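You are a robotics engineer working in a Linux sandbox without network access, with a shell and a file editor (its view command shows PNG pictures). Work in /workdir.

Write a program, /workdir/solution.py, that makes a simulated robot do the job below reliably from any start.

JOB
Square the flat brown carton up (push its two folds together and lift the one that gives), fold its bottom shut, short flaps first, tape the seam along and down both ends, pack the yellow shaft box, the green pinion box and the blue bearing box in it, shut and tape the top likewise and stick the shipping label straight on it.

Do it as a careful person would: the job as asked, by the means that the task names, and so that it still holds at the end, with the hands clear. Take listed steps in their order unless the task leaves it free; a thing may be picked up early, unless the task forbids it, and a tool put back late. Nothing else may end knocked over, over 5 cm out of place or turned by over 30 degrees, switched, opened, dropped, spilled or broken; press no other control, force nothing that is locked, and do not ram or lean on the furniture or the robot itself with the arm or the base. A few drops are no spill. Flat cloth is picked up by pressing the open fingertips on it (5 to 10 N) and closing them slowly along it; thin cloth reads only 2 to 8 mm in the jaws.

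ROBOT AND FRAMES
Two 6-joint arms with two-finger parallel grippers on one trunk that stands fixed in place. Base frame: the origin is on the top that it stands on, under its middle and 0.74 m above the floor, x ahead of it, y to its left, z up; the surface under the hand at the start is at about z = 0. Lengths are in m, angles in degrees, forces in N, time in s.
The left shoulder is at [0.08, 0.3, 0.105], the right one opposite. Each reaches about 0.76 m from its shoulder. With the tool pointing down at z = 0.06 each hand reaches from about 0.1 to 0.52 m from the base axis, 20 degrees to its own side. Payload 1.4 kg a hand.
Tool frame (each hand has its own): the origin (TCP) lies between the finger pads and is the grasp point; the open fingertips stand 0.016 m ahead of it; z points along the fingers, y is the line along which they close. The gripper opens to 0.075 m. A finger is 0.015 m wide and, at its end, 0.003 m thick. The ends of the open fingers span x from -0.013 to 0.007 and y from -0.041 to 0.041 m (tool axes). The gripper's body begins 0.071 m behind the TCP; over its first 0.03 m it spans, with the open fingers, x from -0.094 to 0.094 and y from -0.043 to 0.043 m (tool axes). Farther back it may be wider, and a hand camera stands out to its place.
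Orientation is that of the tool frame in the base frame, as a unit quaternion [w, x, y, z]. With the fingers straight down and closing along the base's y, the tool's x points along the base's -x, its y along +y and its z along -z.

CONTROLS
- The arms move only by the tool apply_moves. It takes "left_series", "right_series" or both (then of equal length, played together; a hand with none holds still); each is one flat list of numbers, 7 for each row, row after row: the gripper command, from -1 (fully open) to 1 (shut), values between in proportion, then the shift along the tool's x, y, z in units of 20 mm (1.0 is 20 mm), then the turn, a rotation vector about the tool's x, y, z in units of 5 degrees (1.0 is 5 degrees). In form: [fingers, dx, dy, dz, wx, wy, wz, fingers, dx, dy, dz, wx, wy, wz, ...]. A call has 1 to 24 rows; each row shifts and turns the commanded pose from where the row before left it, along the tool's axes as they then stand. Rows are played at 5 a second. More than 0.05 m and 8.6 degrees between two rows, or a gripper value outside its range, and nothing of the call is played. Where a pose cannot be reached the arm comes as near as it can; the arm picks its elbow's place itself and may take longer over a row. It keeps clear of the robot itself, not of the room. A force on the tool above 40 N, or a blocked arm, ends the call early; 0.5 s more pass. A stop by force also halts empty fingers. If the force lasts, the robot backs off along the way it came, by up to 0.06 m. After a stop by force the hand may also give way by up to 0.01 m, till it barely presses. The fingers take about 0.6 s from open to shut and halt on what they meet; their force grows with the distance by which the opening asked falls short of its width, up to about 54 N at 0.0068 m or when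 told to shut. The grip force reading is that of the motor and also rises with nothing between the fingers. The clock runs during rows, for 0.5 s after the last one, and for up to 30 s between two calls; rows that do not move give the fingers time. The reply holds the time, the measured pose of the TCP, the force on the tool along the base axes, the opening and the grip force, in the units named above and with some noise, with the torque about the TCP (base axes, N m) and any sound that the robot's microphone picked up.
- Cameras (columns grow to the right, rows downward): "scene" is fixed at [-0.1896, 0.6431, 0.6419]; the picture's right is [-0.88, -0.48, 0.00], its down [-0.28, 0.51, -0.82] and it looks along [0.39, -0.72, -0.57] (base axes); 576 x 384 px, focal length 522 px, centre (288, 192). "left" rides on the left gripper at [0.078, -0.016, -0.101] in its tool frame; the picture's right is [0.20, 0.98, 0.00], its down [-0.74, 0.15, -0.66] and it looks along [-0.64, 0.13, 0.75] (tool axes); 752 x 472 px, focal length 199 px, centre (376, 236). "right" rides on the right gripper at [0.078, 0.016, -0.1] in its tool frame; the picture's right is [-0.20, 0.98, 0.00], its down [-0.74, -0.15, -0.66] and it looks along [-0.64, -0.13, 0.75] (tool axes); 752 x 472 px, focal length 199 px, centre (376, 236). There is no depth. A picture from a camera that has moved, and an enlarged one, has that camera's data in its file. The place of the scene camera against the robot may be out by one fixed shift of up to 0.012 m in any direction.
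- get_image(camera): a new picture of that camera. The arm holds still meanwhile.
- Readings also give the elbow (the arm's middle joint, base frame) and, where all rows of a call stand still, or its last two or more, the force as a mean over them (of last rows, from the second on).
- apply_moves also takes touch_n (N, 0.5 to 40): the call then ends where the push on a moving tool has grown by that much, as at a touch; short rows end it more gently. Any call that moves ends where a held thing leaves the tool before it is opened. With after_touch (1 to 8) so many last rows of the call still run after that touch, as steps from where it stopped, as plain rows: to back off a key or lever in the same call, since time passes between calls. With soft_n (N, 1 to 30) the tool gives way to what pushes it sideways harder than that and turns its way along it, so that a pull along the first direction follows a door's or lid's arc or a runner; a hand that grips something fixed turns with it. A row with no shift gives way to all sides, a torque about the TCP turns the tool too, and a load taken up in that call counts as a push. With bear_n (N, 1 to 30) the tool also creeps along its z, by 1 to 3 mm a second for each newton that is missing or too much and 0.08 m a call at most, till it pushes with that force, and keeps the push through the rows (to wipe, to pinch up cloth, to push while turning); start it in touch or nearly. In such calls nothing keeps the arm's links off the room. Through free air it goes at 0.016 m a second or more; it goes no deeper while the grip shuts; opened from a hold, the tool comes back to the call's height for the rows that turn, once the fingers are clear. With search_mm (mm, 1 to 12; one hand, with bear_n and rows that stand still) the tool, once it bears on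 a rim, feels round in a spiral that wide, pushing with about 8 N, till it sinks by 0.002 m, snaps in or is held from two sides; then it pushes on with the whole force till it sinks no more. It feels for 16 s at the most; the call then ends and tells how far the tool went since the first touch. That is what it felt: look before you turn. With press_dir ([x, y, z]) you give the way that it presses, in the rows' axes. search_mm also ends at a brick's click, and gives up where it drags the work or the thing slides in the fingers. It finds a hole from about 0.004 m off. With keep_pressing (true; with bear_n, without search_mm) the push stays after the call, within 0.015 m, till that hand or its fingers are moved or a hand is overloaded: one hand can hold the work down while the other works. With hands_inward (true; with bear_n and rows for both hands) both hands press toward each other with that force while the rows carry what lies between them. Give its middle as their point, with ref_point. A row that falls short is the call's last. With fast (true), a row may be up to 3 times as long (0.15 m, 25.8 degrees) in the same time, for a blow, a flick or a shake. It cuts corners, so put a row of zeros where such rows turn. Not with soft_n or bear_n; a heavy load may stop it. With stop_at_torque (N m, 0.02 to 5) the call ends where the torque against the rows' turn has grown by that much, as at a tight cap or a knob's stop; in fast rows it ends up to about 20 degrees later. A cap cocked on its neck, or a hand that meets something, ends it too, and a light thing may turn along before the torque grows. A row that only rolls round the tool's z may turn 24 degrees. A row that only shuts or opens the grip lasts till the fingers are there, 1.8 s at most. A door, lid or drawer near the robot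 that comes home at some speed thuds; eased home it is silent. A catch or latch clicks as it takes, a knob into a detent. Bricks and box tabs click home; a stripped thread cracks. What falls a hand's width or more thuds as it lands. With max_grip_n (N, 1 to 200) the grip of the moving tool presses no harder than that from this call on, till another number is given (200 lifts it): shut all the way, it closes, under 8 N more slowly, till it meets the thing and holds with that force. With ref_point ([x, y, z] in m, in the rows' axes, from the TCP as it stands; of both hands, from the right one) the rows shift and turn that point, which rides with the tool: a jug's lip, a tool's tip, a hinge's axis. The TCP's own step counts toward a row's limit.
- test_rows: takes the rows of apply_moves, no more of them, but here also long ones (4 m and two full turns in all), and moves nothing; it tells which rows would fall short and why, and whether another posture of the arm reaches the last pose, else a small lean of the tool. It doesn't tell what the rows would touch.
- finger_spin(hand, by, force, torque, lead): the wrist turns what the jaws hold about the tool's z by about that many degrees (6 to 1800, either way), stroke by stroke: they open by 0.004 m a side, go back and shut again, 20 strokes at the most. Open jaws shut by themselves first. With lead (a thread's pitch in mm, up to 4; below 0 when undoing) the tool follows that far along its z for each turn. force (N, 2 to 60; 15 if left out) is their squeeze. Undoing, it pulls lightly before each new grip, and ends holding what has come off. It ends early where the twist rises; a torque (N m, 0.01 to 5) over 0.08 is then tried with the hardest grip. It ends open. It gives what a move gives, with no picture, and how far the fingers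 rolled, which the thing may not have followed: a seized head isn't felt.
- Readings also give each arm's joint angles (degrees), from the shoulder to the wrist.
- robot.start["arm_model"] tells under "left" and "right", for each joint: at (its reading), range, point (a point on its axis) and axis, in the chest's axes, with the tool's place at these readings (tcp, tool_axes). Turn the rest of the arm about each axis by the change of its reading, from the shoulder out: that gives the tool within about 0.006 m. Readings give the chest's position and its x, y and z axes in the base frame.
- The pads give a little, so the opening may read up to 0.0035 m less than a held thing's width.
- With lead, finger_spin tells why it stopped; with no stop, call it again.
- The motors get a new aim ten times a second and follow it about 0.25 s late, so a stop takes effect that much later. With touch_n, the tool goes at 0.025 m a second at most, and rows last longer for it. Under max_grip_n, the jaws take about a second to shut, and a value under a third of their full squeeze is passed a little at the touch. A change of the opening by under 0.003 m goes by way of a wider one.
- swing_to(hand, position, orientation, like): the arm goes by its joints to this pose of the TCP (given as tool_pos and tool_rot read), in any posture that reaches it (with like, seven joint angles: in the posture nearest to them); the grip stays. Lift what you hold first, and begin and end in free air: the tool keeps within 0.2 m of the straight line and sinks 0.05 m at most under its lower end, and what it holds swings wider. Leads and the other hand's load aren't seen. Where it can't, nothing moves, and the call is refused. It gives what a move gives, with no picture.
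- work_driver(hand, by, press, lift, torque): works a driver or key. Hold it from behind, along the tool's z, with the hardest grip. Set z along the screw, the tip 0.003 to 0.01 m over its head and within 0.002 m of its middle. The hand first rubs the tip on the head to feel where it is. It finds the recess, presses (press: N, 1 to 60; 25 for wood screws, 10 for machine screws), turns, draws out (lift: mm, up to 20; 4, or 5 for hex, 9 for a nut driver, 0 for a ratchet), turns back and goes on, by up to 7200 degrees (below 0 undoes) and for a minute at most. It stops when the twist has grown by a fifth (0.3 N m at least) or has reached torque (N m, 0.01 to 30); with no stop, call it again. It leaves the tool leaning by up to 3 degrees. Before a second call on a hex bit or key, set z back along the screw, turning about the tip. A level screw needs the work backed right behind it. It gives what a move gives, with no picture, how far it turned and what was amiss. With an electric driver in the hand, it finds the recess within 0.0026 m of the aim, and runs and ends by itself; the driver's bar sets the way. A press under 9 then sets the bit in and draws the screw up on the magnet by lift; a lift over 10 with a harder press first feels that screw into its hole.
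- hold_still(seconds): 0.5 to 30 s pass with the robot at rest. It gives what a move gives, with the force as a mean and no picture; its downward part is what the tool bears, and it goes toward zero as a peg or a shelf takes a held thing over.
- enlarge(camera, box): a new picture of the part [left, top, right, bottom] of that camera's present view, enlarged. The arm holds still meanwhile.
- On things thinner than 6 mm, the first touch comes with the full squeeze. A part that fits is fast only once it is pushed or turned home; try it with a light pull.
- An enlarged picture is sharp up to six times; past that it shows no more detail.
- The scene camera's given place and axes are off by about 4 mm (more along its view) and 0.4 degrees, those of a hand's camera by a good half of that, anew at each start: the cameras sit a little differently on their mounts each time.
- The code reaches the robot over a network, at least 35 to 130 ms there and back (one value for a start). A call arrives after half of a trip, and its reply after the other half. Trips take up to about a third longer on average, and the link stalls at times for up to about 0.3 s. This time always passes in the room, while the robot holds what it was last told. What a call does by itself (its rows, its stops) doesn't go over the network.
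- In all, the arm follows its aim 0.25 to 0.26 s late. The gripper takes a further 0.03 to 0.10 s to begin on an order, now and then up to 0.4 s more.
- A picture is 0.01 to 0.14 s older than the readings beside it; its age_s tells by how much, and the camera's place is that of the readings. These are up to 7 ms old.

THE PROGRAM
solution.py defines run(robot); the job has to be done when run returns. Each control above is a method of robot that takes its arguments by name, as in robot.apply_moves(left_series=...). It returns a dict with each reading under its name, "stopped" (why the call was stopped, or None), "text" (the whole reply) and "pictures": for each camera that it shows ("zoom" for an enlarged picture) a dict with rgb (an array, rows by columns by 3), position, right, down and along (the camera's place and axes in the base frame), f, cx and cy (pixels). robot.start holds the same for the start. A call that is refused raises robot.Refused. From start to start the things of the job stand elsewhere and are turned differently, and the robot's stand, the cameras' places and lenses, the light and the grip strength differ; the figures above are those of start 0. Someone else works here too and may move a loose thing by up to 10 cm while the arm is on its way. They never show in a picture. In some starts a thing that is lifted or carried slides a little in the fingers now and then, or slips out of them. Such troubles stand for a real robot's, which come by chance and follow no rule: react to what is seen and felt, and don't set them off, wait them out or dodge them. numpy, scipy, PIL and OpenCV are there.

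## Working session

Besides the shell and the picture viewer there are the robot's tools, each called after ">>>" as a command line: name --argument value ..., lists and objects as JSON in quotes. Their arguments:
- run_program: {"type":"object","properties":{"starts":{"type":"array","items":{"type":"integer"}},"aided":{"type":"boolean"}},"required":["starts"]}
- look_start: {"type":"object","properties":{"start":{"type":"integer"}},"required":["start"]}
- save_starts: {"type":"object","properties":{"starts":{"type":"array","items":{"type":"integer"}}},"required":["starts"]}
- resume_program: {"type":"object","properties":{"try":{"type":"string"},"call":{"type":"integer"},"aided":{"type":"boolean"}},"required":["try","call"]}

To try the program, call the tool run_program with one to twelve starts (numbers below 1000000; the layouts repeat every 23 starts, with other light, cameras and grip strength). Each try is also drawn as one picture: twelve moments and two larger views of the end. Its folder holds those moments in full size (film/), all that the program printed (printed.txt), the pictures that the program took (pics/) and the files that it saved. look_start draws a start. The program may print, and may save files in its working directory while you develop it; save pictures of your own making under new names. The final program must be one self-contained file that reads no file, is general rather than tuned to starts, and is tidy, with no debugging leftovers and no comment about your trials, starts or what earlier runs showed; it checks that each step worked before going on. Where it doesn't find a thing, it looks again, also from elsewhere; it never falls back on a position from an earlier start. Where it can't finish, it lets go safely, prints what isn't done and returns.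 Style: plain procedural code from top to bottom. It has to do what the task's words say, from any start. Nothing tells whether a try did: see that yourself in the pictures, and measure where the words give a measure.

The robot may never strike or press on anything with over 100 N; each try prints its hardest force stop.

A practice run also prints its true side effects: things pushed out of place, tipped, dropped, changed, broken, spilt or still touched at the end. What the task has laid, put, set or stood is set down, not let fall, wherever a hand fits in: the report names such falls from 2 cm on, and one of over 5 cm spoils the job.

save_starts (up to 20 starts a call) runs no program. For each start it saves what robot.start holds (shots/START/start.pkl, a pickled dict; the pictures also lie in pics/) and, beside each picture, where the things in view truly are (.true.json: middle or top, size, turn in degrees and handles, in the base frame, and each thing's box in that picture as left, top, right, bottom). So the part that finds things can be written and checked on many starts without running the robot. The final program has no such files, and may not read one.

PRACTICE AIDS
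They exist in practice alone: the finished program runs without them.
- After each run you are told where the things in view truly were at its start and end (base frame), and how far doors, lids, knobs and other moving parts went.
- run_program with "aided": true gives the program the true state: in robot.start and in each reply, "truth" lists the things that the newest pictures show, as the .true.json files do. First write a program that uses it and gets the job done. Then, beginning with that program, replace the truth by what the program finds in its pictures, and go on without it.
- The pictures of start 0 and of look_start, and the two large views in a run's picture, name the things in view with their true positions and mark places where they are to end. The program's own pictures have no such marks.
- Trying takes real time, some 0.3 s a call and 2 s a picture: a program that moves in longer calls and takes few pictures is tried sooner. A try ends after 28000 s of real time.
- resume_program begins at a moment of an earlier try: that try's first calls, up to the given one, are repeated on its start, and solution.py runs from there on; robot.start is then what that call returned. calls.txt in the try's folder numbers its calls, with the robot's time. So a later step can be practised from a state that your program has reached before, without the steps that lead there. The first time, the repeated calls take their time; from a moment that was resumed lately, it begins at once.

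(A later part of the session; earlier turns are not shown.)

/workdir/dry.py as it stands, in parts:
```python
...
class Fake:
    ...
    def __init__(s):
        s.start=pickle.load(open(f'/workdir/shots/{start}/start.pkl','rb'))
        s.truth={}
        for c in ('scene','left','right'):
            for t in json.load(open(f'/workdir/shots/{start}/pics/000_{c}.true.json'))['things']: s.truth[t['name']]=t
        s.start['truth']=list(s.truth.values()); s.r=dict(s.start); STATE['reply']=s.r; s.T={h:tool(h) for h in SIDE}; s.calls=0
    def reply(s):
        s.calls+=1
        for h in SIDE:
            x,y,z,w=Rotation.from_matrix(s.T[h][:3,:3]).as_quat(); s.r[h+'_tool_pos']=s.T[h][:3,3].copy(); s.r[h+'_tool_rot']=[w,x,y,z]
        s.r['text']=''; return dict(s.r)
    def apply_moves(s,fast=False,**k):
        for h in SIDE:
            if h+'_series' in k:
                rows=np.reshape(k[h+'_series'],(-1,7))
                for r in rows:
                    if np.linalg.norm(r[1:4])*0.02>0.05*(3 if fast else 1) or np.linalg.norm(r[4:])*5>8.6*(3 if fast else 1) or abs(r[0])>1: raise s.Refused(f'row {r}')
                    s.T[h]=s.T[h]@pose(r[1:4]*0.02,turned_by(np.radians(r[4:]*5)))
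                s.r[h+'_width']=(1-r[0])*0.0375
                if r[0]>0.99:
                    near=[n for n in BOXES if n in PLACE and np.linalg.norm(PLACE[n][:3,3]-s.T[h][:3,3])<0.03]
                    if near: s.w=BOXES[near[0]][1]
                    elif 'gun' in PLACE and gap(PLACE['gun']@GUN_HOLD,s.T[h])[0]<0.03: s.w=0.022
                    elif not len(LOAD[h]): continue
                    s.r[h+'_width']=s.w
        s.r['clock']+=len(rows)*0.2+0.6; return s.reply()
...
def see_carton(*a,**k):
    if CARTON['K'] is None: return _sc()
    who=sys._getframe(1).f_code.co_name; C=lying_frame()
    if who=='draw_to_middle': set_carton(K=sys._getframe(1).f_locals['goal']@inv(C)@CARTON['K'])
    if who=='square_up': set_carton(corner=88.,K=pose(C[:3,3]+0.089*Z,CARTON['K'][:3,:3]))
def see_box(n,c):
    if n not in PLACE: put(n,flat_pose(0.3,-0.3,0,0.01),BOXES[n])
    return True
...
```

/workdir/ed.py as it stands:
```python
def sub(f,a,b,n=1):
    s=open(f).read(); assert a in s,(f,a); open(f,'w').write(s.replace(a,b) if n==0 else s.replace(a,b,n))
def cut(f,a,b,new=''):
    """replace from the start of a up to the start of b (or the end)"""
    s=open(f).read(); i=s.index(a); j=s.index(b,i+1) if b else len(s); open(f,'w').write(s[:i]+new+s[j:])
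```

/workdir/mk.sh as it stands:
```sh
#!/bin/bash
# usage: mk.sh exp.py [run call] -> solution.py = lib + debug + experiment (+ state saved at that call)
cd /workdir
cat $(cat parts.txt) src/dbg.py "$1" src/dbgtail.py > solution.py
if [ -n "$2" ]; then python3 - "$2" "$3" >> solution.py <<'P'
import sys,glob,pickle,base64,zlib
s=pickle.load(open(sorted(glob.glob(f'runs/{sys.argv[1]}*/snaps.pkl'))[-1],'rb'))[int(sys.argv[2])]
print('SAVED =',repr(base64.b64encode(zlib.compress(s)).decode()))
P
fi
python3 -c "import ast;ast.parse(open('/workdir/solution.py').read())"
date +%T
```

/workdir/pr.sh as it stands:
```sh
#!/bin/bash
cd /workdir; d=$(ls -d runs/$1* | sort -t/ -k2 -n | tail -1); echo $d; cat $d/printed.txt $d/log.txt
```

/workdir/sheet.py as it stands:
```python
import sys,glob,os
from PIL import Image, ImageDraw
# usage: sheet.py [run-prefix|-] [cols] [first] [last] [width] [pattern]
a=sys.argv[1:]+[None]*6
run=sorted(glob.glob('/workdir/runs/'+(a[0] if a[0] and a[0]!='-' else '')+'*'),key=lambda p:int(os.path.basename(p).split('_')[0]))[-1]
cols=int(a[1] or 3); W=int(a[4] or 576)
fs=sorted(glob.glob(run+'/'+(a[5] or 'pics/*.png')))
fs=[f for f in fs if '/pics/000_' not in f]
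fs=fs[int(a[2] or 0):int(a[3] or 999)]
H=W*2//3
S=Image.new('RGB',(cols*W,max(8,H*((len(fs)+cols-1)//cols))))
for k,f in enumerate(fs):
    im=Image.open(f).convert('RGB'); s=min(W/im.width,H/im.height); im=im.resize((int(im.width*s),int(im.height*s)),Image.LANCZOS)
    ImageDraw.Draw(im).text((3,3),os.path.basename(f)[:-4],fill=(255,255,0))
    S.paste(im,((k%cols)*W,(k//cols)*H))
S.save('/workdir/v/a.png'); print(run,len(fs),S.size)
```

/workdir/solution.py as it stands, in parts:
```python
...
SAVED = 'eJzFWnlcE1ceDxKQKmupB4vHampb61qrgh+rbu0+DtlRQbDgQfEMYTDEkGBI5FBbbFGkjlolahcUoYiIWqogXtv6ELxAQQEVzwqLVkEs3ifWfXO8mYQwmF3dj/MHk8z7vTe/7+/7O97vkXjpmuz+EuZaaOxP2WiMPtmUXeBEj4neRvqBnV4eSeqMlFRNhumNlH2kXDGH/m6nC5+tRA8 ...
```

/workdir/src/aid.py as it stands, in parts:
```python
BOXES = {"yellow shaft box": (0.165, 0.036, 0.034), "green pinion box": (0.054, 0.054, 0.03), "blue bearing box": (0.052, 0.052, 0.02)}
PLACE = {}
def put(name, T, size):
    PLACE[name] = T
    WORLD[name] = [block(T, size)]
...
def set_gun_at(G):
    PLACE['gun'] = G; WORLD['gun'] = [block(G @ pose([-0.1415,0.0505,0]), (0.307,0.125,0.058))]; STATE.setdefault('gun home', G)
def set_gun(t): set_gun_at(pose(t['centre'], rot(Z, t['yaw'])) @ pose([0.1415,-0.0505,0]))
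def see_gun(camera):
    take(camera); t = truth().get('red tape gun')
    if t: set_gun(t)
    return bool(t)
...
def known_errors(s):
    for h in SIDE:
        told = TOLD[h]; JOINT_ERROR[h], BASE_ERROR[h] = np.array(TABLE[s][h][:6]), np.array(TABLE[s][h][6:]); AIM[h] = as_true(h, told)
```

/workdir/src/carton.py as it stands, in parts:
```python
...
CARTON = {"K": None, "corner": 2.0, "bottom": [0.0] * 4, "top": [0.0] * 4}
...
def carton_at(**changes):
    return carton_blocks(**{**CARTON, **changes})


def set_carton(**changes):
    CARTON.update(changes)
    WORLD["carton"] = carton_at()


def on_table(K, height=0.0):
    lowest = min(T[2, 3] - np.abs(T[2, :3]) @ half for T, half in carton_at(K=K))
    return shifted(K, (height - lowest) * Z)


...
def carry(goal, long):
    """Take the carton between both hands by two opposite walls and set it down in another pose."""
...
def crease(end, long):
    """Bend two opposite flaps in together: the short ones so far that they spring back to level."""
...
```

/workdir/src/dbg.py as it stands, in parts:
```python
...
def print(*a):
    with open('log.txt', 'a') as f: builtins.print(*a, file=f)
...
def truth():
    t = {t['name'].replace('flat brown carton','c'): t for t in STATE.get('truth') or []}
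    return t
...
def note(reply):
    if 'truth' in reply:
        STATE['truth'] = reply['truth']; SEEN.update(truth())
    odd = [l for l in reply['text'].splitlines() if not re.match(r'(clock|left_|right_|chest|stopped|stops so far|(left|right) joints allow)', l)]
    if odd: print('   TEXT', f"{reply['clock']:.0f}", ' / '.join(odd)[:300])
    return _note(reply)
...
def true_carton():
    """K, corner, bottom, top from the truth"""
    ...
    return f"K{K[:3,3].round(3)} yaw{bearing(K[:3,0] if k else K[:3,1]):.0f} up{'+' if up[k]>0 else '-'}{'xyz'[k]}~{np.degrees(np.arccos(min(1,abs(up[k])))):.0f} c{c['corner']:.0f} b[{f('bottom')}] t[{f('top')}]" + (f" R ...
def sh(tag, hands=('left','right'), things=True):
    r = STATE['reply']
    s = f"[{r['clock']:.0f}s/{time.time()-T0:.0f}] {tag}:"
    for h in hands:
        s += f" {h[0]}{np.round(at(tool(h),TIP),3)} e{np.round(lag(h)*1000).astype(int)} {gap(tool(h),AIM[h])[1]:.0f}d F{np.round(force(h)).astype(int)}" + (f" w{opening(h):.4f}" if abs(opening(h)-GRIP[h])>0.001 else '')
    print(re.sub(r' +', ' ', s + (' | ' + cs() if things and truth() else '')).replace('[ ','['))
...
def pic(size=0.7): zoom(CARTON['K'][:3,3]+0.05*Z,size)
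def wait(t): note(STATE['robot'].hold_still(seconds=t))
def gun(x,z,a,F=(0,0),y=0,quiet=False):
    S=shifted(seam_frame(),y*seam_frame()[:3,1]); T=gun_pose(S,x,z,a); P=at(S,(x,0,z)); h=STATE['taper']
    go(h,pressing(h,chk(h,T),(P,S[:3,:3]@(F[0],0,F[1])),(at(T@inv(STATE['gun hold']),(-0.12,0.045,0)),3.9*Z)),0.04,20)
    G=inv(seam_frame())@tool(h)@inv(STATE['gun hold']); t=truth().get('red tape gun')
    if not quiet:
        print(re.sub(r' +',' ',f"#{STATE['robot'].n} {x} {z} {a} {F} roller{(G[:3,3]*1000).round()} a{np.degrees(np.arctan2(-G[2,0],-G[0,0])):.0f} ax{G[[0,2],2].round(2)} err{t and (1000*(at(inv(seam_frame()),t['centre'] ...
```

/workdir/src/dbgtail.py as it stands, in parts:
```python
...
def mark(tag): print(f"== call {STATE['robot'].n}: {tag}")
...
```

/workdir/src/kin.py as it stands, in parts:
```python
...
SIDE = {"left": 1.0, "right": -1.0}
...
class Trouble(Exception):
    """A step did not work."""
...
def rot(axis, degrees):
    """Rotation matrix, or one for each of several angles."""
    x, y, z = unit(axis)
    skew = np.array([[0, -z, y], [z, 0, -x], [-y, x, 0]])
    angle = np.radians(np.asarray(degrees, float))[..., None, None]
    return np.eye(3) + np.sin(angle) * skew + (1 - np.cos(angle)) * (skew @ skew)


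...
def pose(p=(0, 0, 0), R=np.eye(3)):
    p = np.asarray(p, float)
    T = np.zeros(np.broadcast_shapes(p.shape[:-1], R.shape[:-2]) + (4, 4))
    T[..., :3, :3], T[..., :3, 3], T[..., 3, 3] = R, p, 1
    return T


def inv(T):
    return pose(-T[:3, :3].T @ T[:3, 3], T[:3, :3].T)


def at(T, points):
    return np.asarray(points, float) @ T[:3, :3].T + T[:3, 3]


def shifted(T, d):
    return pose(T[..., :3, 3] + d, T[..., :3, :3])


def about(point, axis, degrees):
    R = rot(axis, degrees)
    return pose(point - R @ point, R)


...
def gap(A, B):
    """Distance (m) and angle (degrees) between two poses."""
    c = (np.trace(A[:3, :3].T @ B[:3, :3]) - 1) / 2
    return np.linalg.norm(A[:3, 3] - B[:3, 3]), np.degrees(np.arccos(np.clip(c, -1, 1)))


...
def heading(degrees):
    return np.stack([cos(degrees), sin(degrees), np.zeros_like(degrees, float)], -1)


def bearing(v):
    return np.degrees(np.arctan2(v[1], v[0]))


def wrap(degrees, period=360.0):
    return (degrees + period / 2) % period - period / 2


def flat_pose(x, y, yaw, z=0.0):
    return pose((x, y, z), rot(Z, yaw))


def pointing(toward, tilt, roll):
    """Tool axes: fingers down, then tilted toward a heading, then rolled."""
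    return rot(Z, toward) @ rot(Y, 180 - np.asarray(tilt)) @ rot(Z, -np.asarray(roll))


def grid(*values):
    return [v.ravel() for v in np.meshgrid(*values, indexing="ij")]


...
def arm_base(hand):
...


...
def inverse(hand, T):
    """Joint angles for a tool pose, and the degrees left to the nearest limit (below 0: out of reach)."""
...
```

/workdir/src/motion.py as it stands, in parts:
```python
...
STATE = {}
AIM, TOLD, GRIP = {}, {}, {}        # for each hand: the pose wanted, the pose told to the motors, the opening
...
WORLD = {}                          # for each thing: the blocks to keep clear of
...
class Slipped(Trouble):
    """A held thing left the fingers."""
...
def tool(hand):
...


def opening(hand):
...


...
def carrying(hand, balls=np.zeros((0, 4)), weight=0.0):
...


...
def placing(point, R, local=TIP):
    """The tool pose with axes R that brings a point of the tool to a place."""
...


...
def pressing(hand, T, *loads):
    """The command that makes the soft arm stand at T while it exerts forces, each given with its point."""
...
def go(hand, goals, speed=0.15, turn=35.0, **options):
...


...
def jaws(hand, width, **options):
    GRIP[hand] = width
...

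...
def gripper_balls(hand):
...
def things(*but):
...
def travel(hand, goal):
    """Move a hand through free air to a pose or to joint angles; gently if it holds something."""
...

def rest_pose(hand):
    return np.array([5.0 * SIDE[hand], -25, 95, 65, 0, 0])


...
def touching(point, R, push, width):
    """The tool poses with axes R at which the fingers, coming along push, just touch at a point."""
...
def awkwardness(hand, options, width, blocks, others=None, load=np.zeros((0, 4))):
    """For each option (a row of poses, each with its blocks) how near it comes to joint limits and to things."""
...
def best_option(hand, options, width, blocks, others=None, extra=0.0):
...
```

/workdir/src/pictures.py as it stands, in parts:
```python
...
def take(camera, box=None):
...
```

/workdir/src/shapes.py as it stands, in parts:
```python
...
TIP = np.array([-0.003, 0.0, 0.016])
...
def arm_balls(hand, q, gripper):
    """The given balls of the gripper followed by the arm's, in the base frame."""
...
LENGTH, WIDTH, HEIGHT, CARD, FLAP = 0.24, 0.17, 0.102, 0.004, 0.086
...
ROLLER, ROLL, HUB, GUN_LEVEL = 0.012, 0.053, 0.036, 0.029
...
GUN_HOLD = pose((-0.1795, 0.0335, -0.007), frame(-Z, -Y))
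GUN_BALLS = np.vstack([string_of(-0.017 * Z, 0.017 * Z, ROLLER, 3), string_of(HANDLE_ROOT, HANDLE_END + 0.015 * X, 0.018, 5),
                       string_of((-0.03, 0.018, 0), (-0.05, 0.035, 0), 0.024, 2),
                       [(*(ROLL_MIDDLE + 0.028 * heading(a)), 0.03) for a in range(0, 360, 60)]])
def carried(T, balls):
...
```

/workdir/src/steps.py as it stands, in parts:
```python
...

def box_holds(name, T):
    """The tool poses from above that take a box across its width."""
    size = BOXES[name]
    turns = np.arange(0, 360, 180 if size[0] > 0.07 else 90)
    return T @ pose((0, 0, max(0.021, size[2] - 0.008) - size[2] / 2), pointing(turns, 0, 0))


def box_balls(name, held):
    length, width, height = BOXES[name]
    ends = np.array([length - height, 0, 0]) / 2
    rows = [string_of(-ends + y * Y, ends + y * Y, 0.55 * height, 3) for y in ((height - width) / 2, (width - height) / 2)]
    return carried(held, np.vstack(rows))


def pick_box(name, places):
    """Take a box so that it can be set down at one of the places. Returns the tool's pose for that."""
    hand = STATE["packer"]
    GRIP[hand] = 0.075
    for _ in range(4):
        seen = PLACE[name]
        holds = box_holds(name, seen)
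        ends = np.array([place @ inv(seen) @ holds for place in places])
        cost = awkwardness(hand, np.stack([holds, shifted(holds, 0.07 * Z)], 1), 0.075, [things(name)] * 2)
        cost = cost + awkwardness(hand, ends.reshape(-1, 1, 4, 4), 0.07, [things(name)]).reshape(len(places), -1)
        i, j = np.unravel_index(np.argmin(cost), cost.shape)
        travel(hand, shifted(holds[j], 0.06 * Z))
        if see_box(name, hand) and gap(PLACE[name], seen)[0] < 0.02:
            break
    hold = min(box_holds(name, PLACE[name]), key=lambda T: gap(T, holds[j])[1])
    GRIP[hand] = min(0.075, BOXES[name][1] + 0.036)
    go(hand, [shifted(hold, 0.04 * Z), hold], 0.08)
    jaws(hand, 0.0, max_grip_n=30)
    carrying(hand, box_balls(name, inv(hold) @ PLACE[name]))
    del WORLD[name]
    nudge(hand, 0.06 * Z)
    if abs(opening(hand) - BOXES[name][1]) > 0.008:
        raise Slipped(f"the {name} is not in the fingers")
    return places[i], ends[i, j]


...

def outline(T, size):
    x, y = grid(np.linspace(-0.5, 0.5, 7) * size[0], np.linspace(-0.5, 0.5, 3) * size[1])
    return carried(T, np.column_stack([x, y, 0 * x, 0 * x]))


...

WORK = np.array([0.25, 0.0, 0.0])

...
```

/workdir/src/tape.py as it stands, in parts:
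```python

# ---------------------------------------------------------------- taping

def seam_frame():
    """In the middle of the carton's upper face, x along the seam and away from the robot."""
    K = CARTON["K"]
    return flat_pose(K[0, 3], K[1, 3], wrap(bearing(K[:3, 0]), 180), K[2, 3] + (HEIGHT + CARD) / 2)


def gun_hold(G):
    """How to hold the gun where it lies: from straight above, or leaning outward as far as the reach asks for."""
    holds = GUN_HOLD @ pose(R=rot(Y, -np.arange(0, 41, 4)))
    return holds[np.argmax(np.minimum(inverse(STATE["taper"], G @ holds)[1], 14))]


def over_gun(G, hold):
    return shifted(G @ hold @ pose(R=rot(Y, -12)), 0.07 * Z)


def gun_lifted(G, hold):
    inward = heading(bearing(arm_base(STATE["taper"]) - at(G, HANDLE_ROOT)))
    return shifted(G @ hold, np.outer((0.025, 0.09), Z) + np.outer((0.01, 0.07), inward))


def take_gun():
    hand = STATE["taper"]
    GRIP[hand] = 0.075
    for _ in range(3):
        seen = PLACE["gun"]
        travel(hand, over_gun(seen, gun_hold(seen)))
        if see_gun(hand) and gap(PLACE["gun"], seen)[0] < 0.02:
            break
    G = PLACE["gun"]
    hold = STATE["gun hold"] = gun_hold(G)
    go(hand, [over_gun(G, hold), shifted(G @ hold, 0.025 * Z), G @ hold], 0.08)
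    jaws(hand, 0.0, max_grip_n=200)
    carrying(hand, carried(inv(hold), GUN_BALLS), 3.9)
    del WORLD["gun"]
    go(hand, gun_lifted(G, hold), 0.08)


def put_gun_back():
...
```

View /workdir/v/a.png

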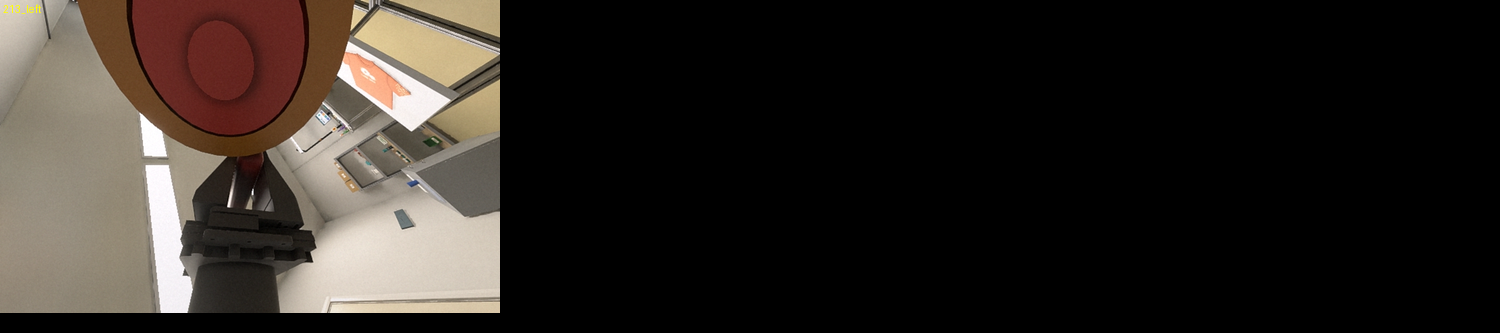

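```bash
cd /workdir && python3 - <<'E'
exec(open('ed.py').read())
sub('src/motion.py','def rest_pose','''def raised(hand, T, height):
    """A pose so much higher, with the fingers leaning outward as far as the reach asks for."""
    across = heading(bearing(T[:3, 3] - arm_base(hand)) - 90)
    options = pose(T[:3, 3] + height * Z, rot(across, np.arange(0, 61, 2)) @ T[:3, :3])
    return options[np.argmax(np.minimum(inverse(hand, options)[1], 7))]


def rest_pose''')
f='src/steps.py'
cut(f,'def box_holds','def box_balls','''def box_holds(name, T, tilt):
    """The tool poses from above that take a box across its width."""
    size = BOXES[name]
    turns = np.arange(0, 360, 180 if size[0] > 0.07 else 90)
    return T @ placing((max(0.005 + tilt / 9000, size[2] - 0.024) - size[2] / 2) * Z, pointing(turns, tilt, 0))


''')
cut(f,'def pick_box','def outline','''def pick_box(name, places, tilt):
    """Take a box so that it can be set down at one of the places. Returns that place and the tool's pose there."""
    hand = STATE["packer"]
    GRIP[hand] = 0.075
    for _ in range(4):
        seen = PLACE[name]
        holds = box_holds(name, seen, tilt)
        ends = np.array([place @ inv(seen) @ holds for place in places])
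        cost = awkwardness(hand, np.stack([holds, shifted(holds, 0.04 * Z)], 1), 0.075, [things(name)] * 2)
        cost = cost + awkwardness(hand, ends.reshape(-1, 1, 4, 4), BOXES[name][1], [things(name)]).reshape(len(places), -1)
        i, j = np.unravel_index(np.argmin(cost), cost.shape)
        print("   pick", name, cost.min().round(2))  # DBG
        travel(hand, raised(hand, holds[j], 0.06))
        if see_box(name, hand) and gap(PLACE[name], seen)[0] < 0.02:
            break
    hold = min(box_holds(name, PLACE[name], tilt), key=lambda T: gap(T, holds[j])[1])
    GRIP[hand] = min(0.075, BOXES[name][1] + 0.026)
    go(hand, [shifted(hold, 0.035 * Z), hold], 0.08)
    jaws(hand, 0.0, max_grip_n=30)
    carrying(hand, box_balls(name, inv(hold) @ PLACE[name]))
    del WORLD[name]
    go(hand, raised(hand, hold, 0.06))
    if abs(opening(hand) - BOXES[name][1]) > 0.008:
        raise Slipped(f"the {name} is not in the fingers")
    return places[i], ends[i, j]


def move_box(name, places, tilt=0, over=0.05):
    hand = STATE["packer"]
    for _ in range(4):
        try:
            place, end = pick_box(name, places, tilt)
            way = [raised(hand, end, height) for height in np.linspace(over, 0.012, 1 + int(over / 0.03))]
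            travel(hand, way[0])
            go(hand, way[1:], 0.1)
            sh("low", [hand])  # DBG
            go(hand, shifted(end, -0.002 * Z), 0.04)
        except Slipped:
            carrying(hand)
            see_box(name, hand) or see_box(name, "scene")
            continue
        jaws(hand, BOXES[name][1] + 0.012)
        carrying(hand)
        put(name, place, BOXES[name])
        go(hand, way[::-1])
        print("   set", name, place[:3, 3].round(3), {k: v for k, v in truth().get(name, {}).items() if k in ("centre", "yaw", "tilt")})  # DBG
        return
    raise Trouble(f"the {name} could not be moved")


def pack():
    """The long box goes along one wall and the two small ones along the other; the hand leans off the wall."""
    side = SIDE[STATE["taper"]]
    for name, (x, y, tilt) in zip(BOXES, ((0.003, 0.04, 0), (0.046, -0.036, 26), (-0.02, -0.036, -12))):
        K = CARTON["K"]
        away = bearing(K[:3, 3] - arm_base(STATE["packer"]))
        floor = flat_pose(K[0, 3], K[1, 3], away + wrap(bearing(K[:3, 0]) - away, 180), 2 * CARD + 0.003)
        place = floor @ pose((x, side * y, BOXES[name][2] / 2), rot(X, 200 * side * y))
        move_box(name, place @ pose(R=rot(Z, np.arange(0, 360, 180 if BOXES[name][0] > 0.07 else 90))), tilt, 0.21)
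        see_carton()


''')
open('src/tape.py','w').write('''

# ---------------------------------------------------------------- taping

def seam_frame():
    """In the middle of the carton's upper face, x along the seam and away from the robot."""
    K = CARTON["K"]
    return flat_pose(K[0, 3], K[1, 3], wrap(bearing(K[:3, 0]), 180), K[2, 3] + (HEIGHT + CARD) / 2)


def gun_hold(G):
    """How to hold the gun where it lies: from straight above, or leaning outward as far as the reach asks for."""
    holds = GUN_HOLD @ pose(R=rot(Y, -np.arange(0, 41, 4)))
    return holds[np.argmax(np.minimum(inverse(STATE["taper"], G @ holds)[1], 14))]


def gun_lifted(T):
    inward = heading(bearing(arm_base(STATE["taper"]) - T[:3, 3]))
    return shifted(T, np.outer((0.025, 0.09), Z) + np.outer((0.01, 0.07), inward))


def take_gun():
    hand = STATE["taper"]
    GRIP[hand] = 0.075
    for _ in range(3):
        seen = PLACE["gun"]
        travel(hand, raised(hand, seen @ gun_hold(seen), 0.07))
        if see_gun(hand) and gap(PLACE["gun"], seen)[0] < 0.02:
            break
    STATE["gun hold"] = gun_hold(PLACE["gun"])
    T = PLACE["gun"] @ STATE["gun hold"]
    GRIP[hand] = 0.06
    go(hand, [raised(hand, T, 0.06), shifted(T, 0.025 * Z), T], 0.08)
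    jaws(hand, 0.0, max_grip_n=200)
    if abs(opening(hand) - 0.022) > 0.006:
        raise Slipped("the tape gun is not in the fingers")
    carrying(hand, carried(inv(STATE["gun hold"]), GUN_BALLS), 3.9)
    del WORLD["gun"]
    go(hand, gun_lifted(T), 0.08)


def put_gun_back():
    hand, T = STATE["taper"], STATE["gun home"] @ STATE["gun hold"]
    low, high = gun_lifted(T)
    travel(hand, high)
    go(hand, [low, shifted(T, 0.006 * Z)], 0.08)
    carrying(hand)
    go(hand, T, 0.02)
    jaws(hand, 0.06)
    go(hand, [shifted(T, 0.025 * Z), raised(hand, T, 0.07)])
    set_gun_at(STATE["gun home"])


def gun_pose(S, x, z, lean, ahead=0.0, up=0.0):
    """The command that brings the roller to a place in the seam's plane and lets it press ahead and upward."""
    T = S @ pose((x, 0, z), rot(Y, -lean) @ np.column_stack([-X, Z, Y])) @ STATE["gun hold"]
    return pressing(STATE["taper"], T, (at(S, (x, 0, z)), S[:3, :3] @ (ahead, 0, up)))


# The roller's way: place along the seam, height over it, the handle's slope, and the push ahead and upward.
# It rounds the carton's edges almost without force, for there the soft arm would let it run away.
OUT = LENGTH / 2 + CARD + ROLLER
UP_THE_END = [(-OUT - 0.025, -0.065, 76, 0, 0), (-OUT, -0.065, 76, 1, 0), (-OUT, -0.065, 76, 4, 0), (-OUT, -0.02, 76, 4, 0.3),
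              (-OUT, 0, 76, 1.5, 0.3), (-OUT + 0.004, 0.01, 76, 0.5, -0.5), (-OUT + 0.016, ROLLER, 76, 0.3, -3),
              (-OUT + 0.03, ROLLER, 76, 0.3, -6), (-0.06, ROLLER, 78, 0.3, -6)]
ALONG_AND_DOWN = [(0, ROLLER, 68, 0.3, -6), (0.06, ROLLER, 54, 0.3, -6), (0.105, ROLLER, 40, 0.3, -5), (OUT - ROLLER, ROLLER, 35, 0, -2),
                  (OUT, 0.008, 32, 0, -0.5), (OUT + 0.004, -0.008, 28, 0, -0.5), (OUT, -0.014, 25, -2, -0.5),
                  (OUT, -0.03, 25, -4, -0.5), (OUT, -0.08, 27, -4, -0.5)]
CUT_OFF = [(OUT, -0.08, 45, -4, 0), (OUT, -0.08, 58, -4, 0)]


def swept(S, way):
    """The balls that the arm with the gun fills on a way."""
    hand = STATE["taper"]
    poses = np.array([gun_pose(S, *step[:3]) for step in way])
    return arm_balls(hand, inverse(hand, poses)[0], gripper_balls(hand)).reshape(-1, 4)


def roll(way):
    """Lead the gun along a way; returns what was heard."""
    S, heard = seam_frame(), ""
    for step in way:
        if go(STATE["taper"], gun_pose(S, *step), 0.05, 22):
            raise Trouble("the tape gun met something")
        heard += STATE["reply"].get("heard", "")
        gunlog(step)  # DBG
    return heard


def hold_down(spots, towards, width, push, way):
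    """Press the open fingers of the free hand on the carton, where the gun will pass them by."""
    hand, S = STATE["packer"], seam_frame()
    k, toward, tilt = grid(range(len(spots)), towards, np.arange(10, 61, 5))
    options = S @ touching(np.array(spots)[k], pointing(toward, tilt, 0), -Z, width)
    above = 0.03 if CARTON[upper_end()][1] > 80 else 0.065
    blocks = [carton_at(**{upper_end(): [90] * 4}) + things("carton")] * 2
    high, low = best_option(hand, np.stack([shifted(options, above * Z), options], 1), width, blocks, [swept(S, way) + (0, 0, 0, 0.015)] * 2)
    GRIP[hand] = width
    travel(hand, high)
    go(hand, [low, pressing(hand, low, (at(low, TIP), -push * Z))], 0.06)
    set_carton(**{upper_end(): [90] * 4})
    sh("hold", [hand])  # DBG
    return [low, shifted(low, 0.03 * Z)]


def tape_seam():
    taper, holder = STATE["taper"], STATE["packer"]
    travel(holder, rest_pose(holder))
    for _ in range(4):
        try:
            take_gun()
            travel(taper, gun_pose(seam_frame(), -OUT - 0.04, 0, 76))
            break
        except Slipped:
            carrying(taper)
            see_gun(taper) or see_gun("scene")
    mark("gun ready")  # DBG
    off = hold_down([(0.088, 0, 0)], np.arange(-35, 36, 5), 0.075, 10, UP_THE_END)
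    see_carton()
    roll(UP_THE_END)
    go(holder, off, 0.08)
    see_carton()
    off = hold_down([(x, -0.063, 0) for x in (-0.03, 0, 0.03)], np.arange(70, 111, 10), 0.06, 9, ALONG_AND_DOWN + UP_THE_END[-1:])
    roll(ALONG_AND_DOWN)
    roll(CUT_OFF)
    roll([(OUT + 0.05, -0.07, 58, 0, 0), (OUT + 0.05, 0.03, 58, 0, 0)])
    go(holder, off, 0.08)
    travel(holder, rest_pose(holder))
    see_carton()
    put_gun_back()


def shut_and_tape():
    end = upper_end()
    crease(end, False)
    see_carton()
    mark("short flaps")  # DBG
    carry(about(WORK, Z, wrap(SEAM_HEADING - bearing(CARTON["K"][:3, 0]), 180)) @ pose(WORK, CARTON["K"][:3, :3]), False)
    see_carton()
    mark("yawed")  # DBG
    crease(end, True)
    see_carton()
    mark("long flaps")  # DBG
    tape_seam()
    mark("taped")  # DBG
''')
sub('src/carton.py','def on_table','''def upper_end():
    return "top" if CARTON["K"][2, 2] > 0 else "bottom"


def on_table''')
sub('src/steps.py','WORK = np.array([0.25, 0.0, 0.0])','WORK, SEAM_HEADING = np.array([0.25, 0.0, 0.0]), 25.0')
cut('src/dbg.py','def gun(',None,'''def gunlog(step):
    h=STATE['taper']; S=seam_frame(); G=inv(S)@tool(h)@inv(STATE['gun hold']); t=truth().get('red tape gun'); c=true_carton()
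    print(re.sub(r' +',' ',f"#{STATE['robot'].n} d{((G[:3,3]-(step[0],0,step[1]))*1000).round()} a{np.degrees(np.arctan2(-G[2,0],-G[0,0])):.0f} err{t and (1000*(at(inv(S),t['centre'])-at(G,(-.1415,.0505,0)))).round()} K{(at(inv(S),c['K'][:3,3])[:2]*1000).round()} {wrap(bearing(c['K'][:3,0])-bearing(S[:3,0]),180):.0f} {STATE['reply'].get('heard','')}".replace('. ',' ').replace('.]',']').replace('[ ','[')))
''')
sub('src/dbg.py',"r'(clock|","r'(heard: (rip|snap|, )*$|clock|")
E
cat > exp/e19.py <<'E'
def run(robot):
    known_errors(5); robot.n=127
    set_gun(dict(centre=[0.264,0.67,0.029],yaw=-90,size=[0.307,0.125,0.058]))
    put('label feeder',flat_pose(0.06,0.606,89,0.0375),(0.12,0.16,0.075))
    tape_seam(); print(truth().get('red tape gun')); mark('gun back')
    carry(pose(WORK,rot(Z,65)@rot(X,-90)),False); see_carton(); sh('lying',[]); pic(); mark('lying')
    carry(pose(WORK,rot(Z,72)),False); see_carton(); sh('upright',[]); mark('upright'); take('left'); take('right')
    travel('left',rest_pose('left')); pack(); mark('packed'); pic()
    shut_and_tape(); pic()
E
python3 - <<'E'
exec(open('/workdir/ed.py').read())
f='/workdir/dry.py'
sub(f,"s.T={h:tool(h) for h in SIDE}; s.calls=0","""s.T={h:tool(h) for h in SIDE}; s.calls=0
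        if 'SAVED' in globals():
            import zlib,base64; v=pickle.loads(zlib.decompress(base64.b64decode(SAVED))); s.T=dict(v.get('TOLD',v['AIM'])); s.start=s.reply(); s.w=0.022""")
sub(f,"PLACE[n][:3,3]-s.T[h][:3,3])<0.03","PLACE[n][:3,3]-AIM[h][:3,3])<0.03"); sub(f,"GUN_HOLD,s.T[h])[0]","GUN_HOLD,AIM[h])[0]")
sub(f,"def sh(tag","def gunlog(s): pass\ndef sh(tag")
E
./mk.sh exp/e19.py 032 19; python3 dry.py 5 | grep -v '^\['
```

```text
01:09:41
   settle left 0.012 1.4
   settle left 0.010 6.2
== call 136: gun ready
   option right 162 cost 1.61 margin 41 room -0.004
   option right 120 cost 0.12 margin 29 room 0.023
   settle left 0.027 8.6
   settle left 0.021 3.1
{'name': 'red tape gun', 'centre': [0.264, 0.67, 0.029], 'size': [0.307, 0.125, 0.058], 'yaw': -90.0, 'tilt': 0, 'foot_top_z': [0.0, 0.058], 'handles': [[0.246, 0.764, 0.
== call 171: gun back
   pair 108 21 cost 0.89 0.78 room 0.244
clipped left [0.384 0.109 0.139] [ -6.  41.  83.  96. -80. -34.] -3.1
   settle left 0.012 1.5
== call 178: lying
   pair 27 153 cost 0.25 1.03 room 0.256
== call 185: upright
   pick yellow shaft box 6.2
   set yellow shaft box [0.213 0.015 0.028] {'centre': [0.191, 0.015, 0.017], 'yaw': -5.0, 'tilt': 0}
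   pick green pinion box 0.25
   set green pinion box [0.298 0.033 0.026] {'centre': [0.181, -0.083, 0.015], 'yaw': -57.0, 'tilt': 0}
   pick blue bearing box 3.56
   set blue bearing box [ 0.278 -0.03   0.021] {'centre': [0.326, -0.017, 0.01], 'yaw': 109.0, 'tilt': 0}
== call 215: packed
   pair 377 287 cost 0.25 0.15 room 0.035
== call 221: short flaps
   pair 338 170 cost 0.39 0.57 room 0.226
== call 227: yawed
   pair 302 222 cost 0.10 0.14 room 0.033
== call 232: long flaps
   settle left 0.012 1.4
   settle left 0.011 6.4
== call 241: gun ready
   option right 162 cost 1.41 margin 57 room -0.003
   option right 131 cost 0.09 margin 29 room 0.027
   settle left 0.020 8.4
   settle left 0.021 3.1
== call 276: taped
== call 277: end
5 clock 302 calls 144 cpu 7
```

```bash
cd /workdir && sed -i 's/(-0.06, ROLLER, 78, 0.3, -6)/(-0.075, ROLLER, 80, 0.3, -6)/' src/tape.py && ./mk.sh exp/e19.py 032 19
```

```text
01:09:57
```

>>> resume_program --try "032_start5" --call 127 --aided true

```text
start 5: the program ran to its end; ended at 225 s after 7 calls; force stops 0; side effects: spares gun is still touched; picture: runs/042_start5/film.png
truly, at the start (base frame, m): flat brown carton middle [0.316, 0.24, 0.002], turned 101.0 degrees; yellow shaft box middle [0.191, 0.015, 0.017], turned -5.0 degrees; flat brown carton inside top [0.359, 0.249, 0.089], turned 101.0 degrees; green pinion box middle [0.181, -0.083, 0.015], turned -57.0 degrees; blue bearing box middle [0.326, -0.017, 0.01], turned 109.0 degrees; shipping label middle [0.085, 0.606, 0.075], turned 89.0 degrees; flat brown carton front bottom flap middle [0.408, 0.258, 0.002], turned to 0.0 degrees (shut 90.0, open 0.0); flat brown carton left bottom flap middle [0.411, 0.223, 0.009], turned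 to 0.0 degrees (shut 90.0, open 0.0); flat brown carton left wall middle [0.322, 0.206, 0.009], turned to 2.0 degrees (shut 90.0, open 0.0); flat brown carton back bottom flap middle [0.374, 0.425, 0.012], turned to 0.0 degrees (shut 90.0, open 0.0); flat brown carton back wall middle [0.282, 0.407, 0.012], turned to 178.0 degrees (shut 90.0, open 0.0); flat brown carton front top flap middle [0.224, 0.222, 0.002], turned to 0.0 degrees (shut 90.0, open 0.0); flat brown carton left top flap middle [0.234, 0.188, 0.009], turned to 0.0 degrees (shut 90.0, open 0.0); flat brown carton back top flap middle [0.19, 0.388, 0.012], turned to 0.0 degrees (shut 90.0, open 0.0); red tape gun middle [0.264, 0.67, 0.029], turned -90.0 degrees
truly, at the end (base frame, m): flat brown carton middle [0.29, -0.062, 0.137], turned 30.0 degrees; shipping label middle [0.085, 0.606, 0.075], turned 89.0 degrees; red tape gun middle [0.476, 0.178, 0.464], turned -89.0 degrees; flat brown carton front bottom flap middle [0.273, -0.034, 0.216], turned to 48.5 degrees (shut 90.0, open 0.0); flat brown carton left bottom flap middle [0.179, -0.026, 0.185], turned to 87.7 degrees (shut 90.0, open 0.0); flat brown carton front top flap middle [0.29, -0.062, 0.043], turned to -0.9 degrees (shut 90.0, open 0.0); flat brown carton right bottom flap middle [0.315, 0.054, 0.185], turned to 87.9 degrees (shut 90.0, open 0.0); flat brown carton right wall middle [0.352, 0.075, 0.137], turned to 89.3 degrees (shut 90.0, open 0.0); flat brown carton back bottom flap middle [0.221, 0.06, 0.214], turned to 51.8 degrees (shut 90.0, open 0.0)
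truly, parts that move: flat brown carton front bottom flap turns from 90 (shut) to 0 (open) degrees: 0 at the start, 0 to 48.5 on the way, 48.5 at the end; flat brown carton left bottom flap turns from 90 (shut) to 0 (open) degrees: 0 at the start, 0 to 87.7 on the way, 87.7 at the end; flat brown carton left wall turns from 90 (shut) to 0 (open) degrees: 2 at the start, 2 to 2 on the way, 2 at the end; flat brown carton back bottom flap turns from 90 (shut) to 0 (open) degrees: 0 at the start, 0 to 51.8 on the way, 51.8 at the end; flat brown carton back wall turns from 90 (shut) to 0 (open) degrees: 178 at the start, 90.7 to 178 on the way, 90.7 at the end; flat brown carton front top flap turns from 90 (shut) to 0 (open) degrees: 0 at the start, -0.9 to 0 on the way, -0.9 at the end; flat brown carton left top flap turns from 90 (shut) to 0 (open) degrees: 0 at the start, 0 to 0 on the way, 0 at the end; flat brown carton back top flap turns from 90 (shut) to 0 (open) degrees: 0 at the start, 0 to 0 on the way, 0 at the end
```

```bash
cd /workdir && ./pr.sh | grep -v "{'heard" | cut -c1-220; python3 sheet.py - 3 -9 999 400
```

```text
runs/042_start5
   stop: stopped in row 21 (left hand): the arm was blocked; the commanded pose is now the measured one
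  File "solution.py", line 1273, in run
    try: _run(robot)
  File "solution.py", line 1245, in run
    tape_seam(); print(truth().get('red tape gun')); mark('gun back')
  File "solution.py", line 1106, in tape_seam
    travel(taper, gun_pose(seam_frame(), -OUT - 0.04, 0, 76))
  File "solution.py", line 558, in travel
    raise Trouble(f"the {hand} arm met something on its way")
<run_path>.Trouble: the left arm met something on its way

== call 134: end
/workdir/runs/042_start5 1 (1200, 266)
```

View /workdir/v/a.png

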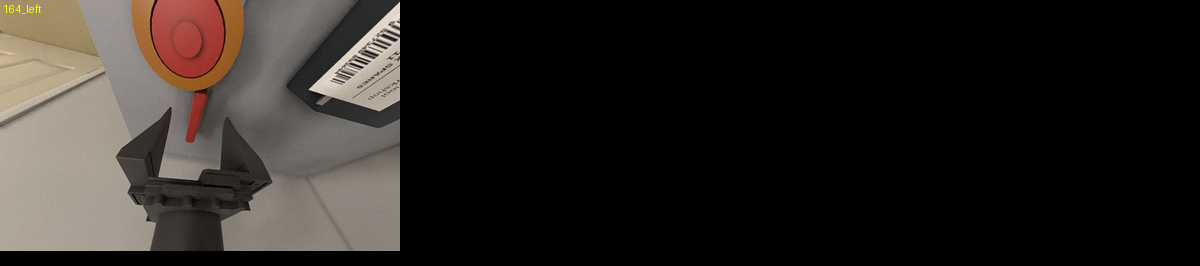

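```bash
cd /workdir && wc -l src/*.py exp/e19.py && cat mk.sh
```

```text
   40 src/aid.py
   98 src/carton.py
  101 src/dbg.py
   27 src/dbgtail.py
  172 src/kin.py
  364 src/motion.py
   34 src/pictures.py
  112 src/shapes.py
  174 src/steps.py
  145 src/tape.py
    9 exp/e19.py
 1276 total
#!/bin/bash
# usage: mk.sh exp.py [run call] -> solution.py = lib + debug + experiment (+ state saved at that call)
cd /workdir
cat $(cat parts.txt) src/dbg.py "$1" src/dbgtail.py > solution.py
if [ -n "$2" ]; then python3 - "$2" "$3" >> solution.py <<'P'
import sys,glob,pickle,base64,zlib
s=pickle.load(open(sorted(glob.glob(f'runs/{sys.argv[1]}*/snaps.pkl'))[-1],'rb'))[int(sys.argv[2])]
print('SAVED =',repr(base64.b64encode(zlib.compress(s)).decode()))
P
fi
python3 -c "import ast;ast.parse(open('/workdir/solution.py').read())"
date +%T
```

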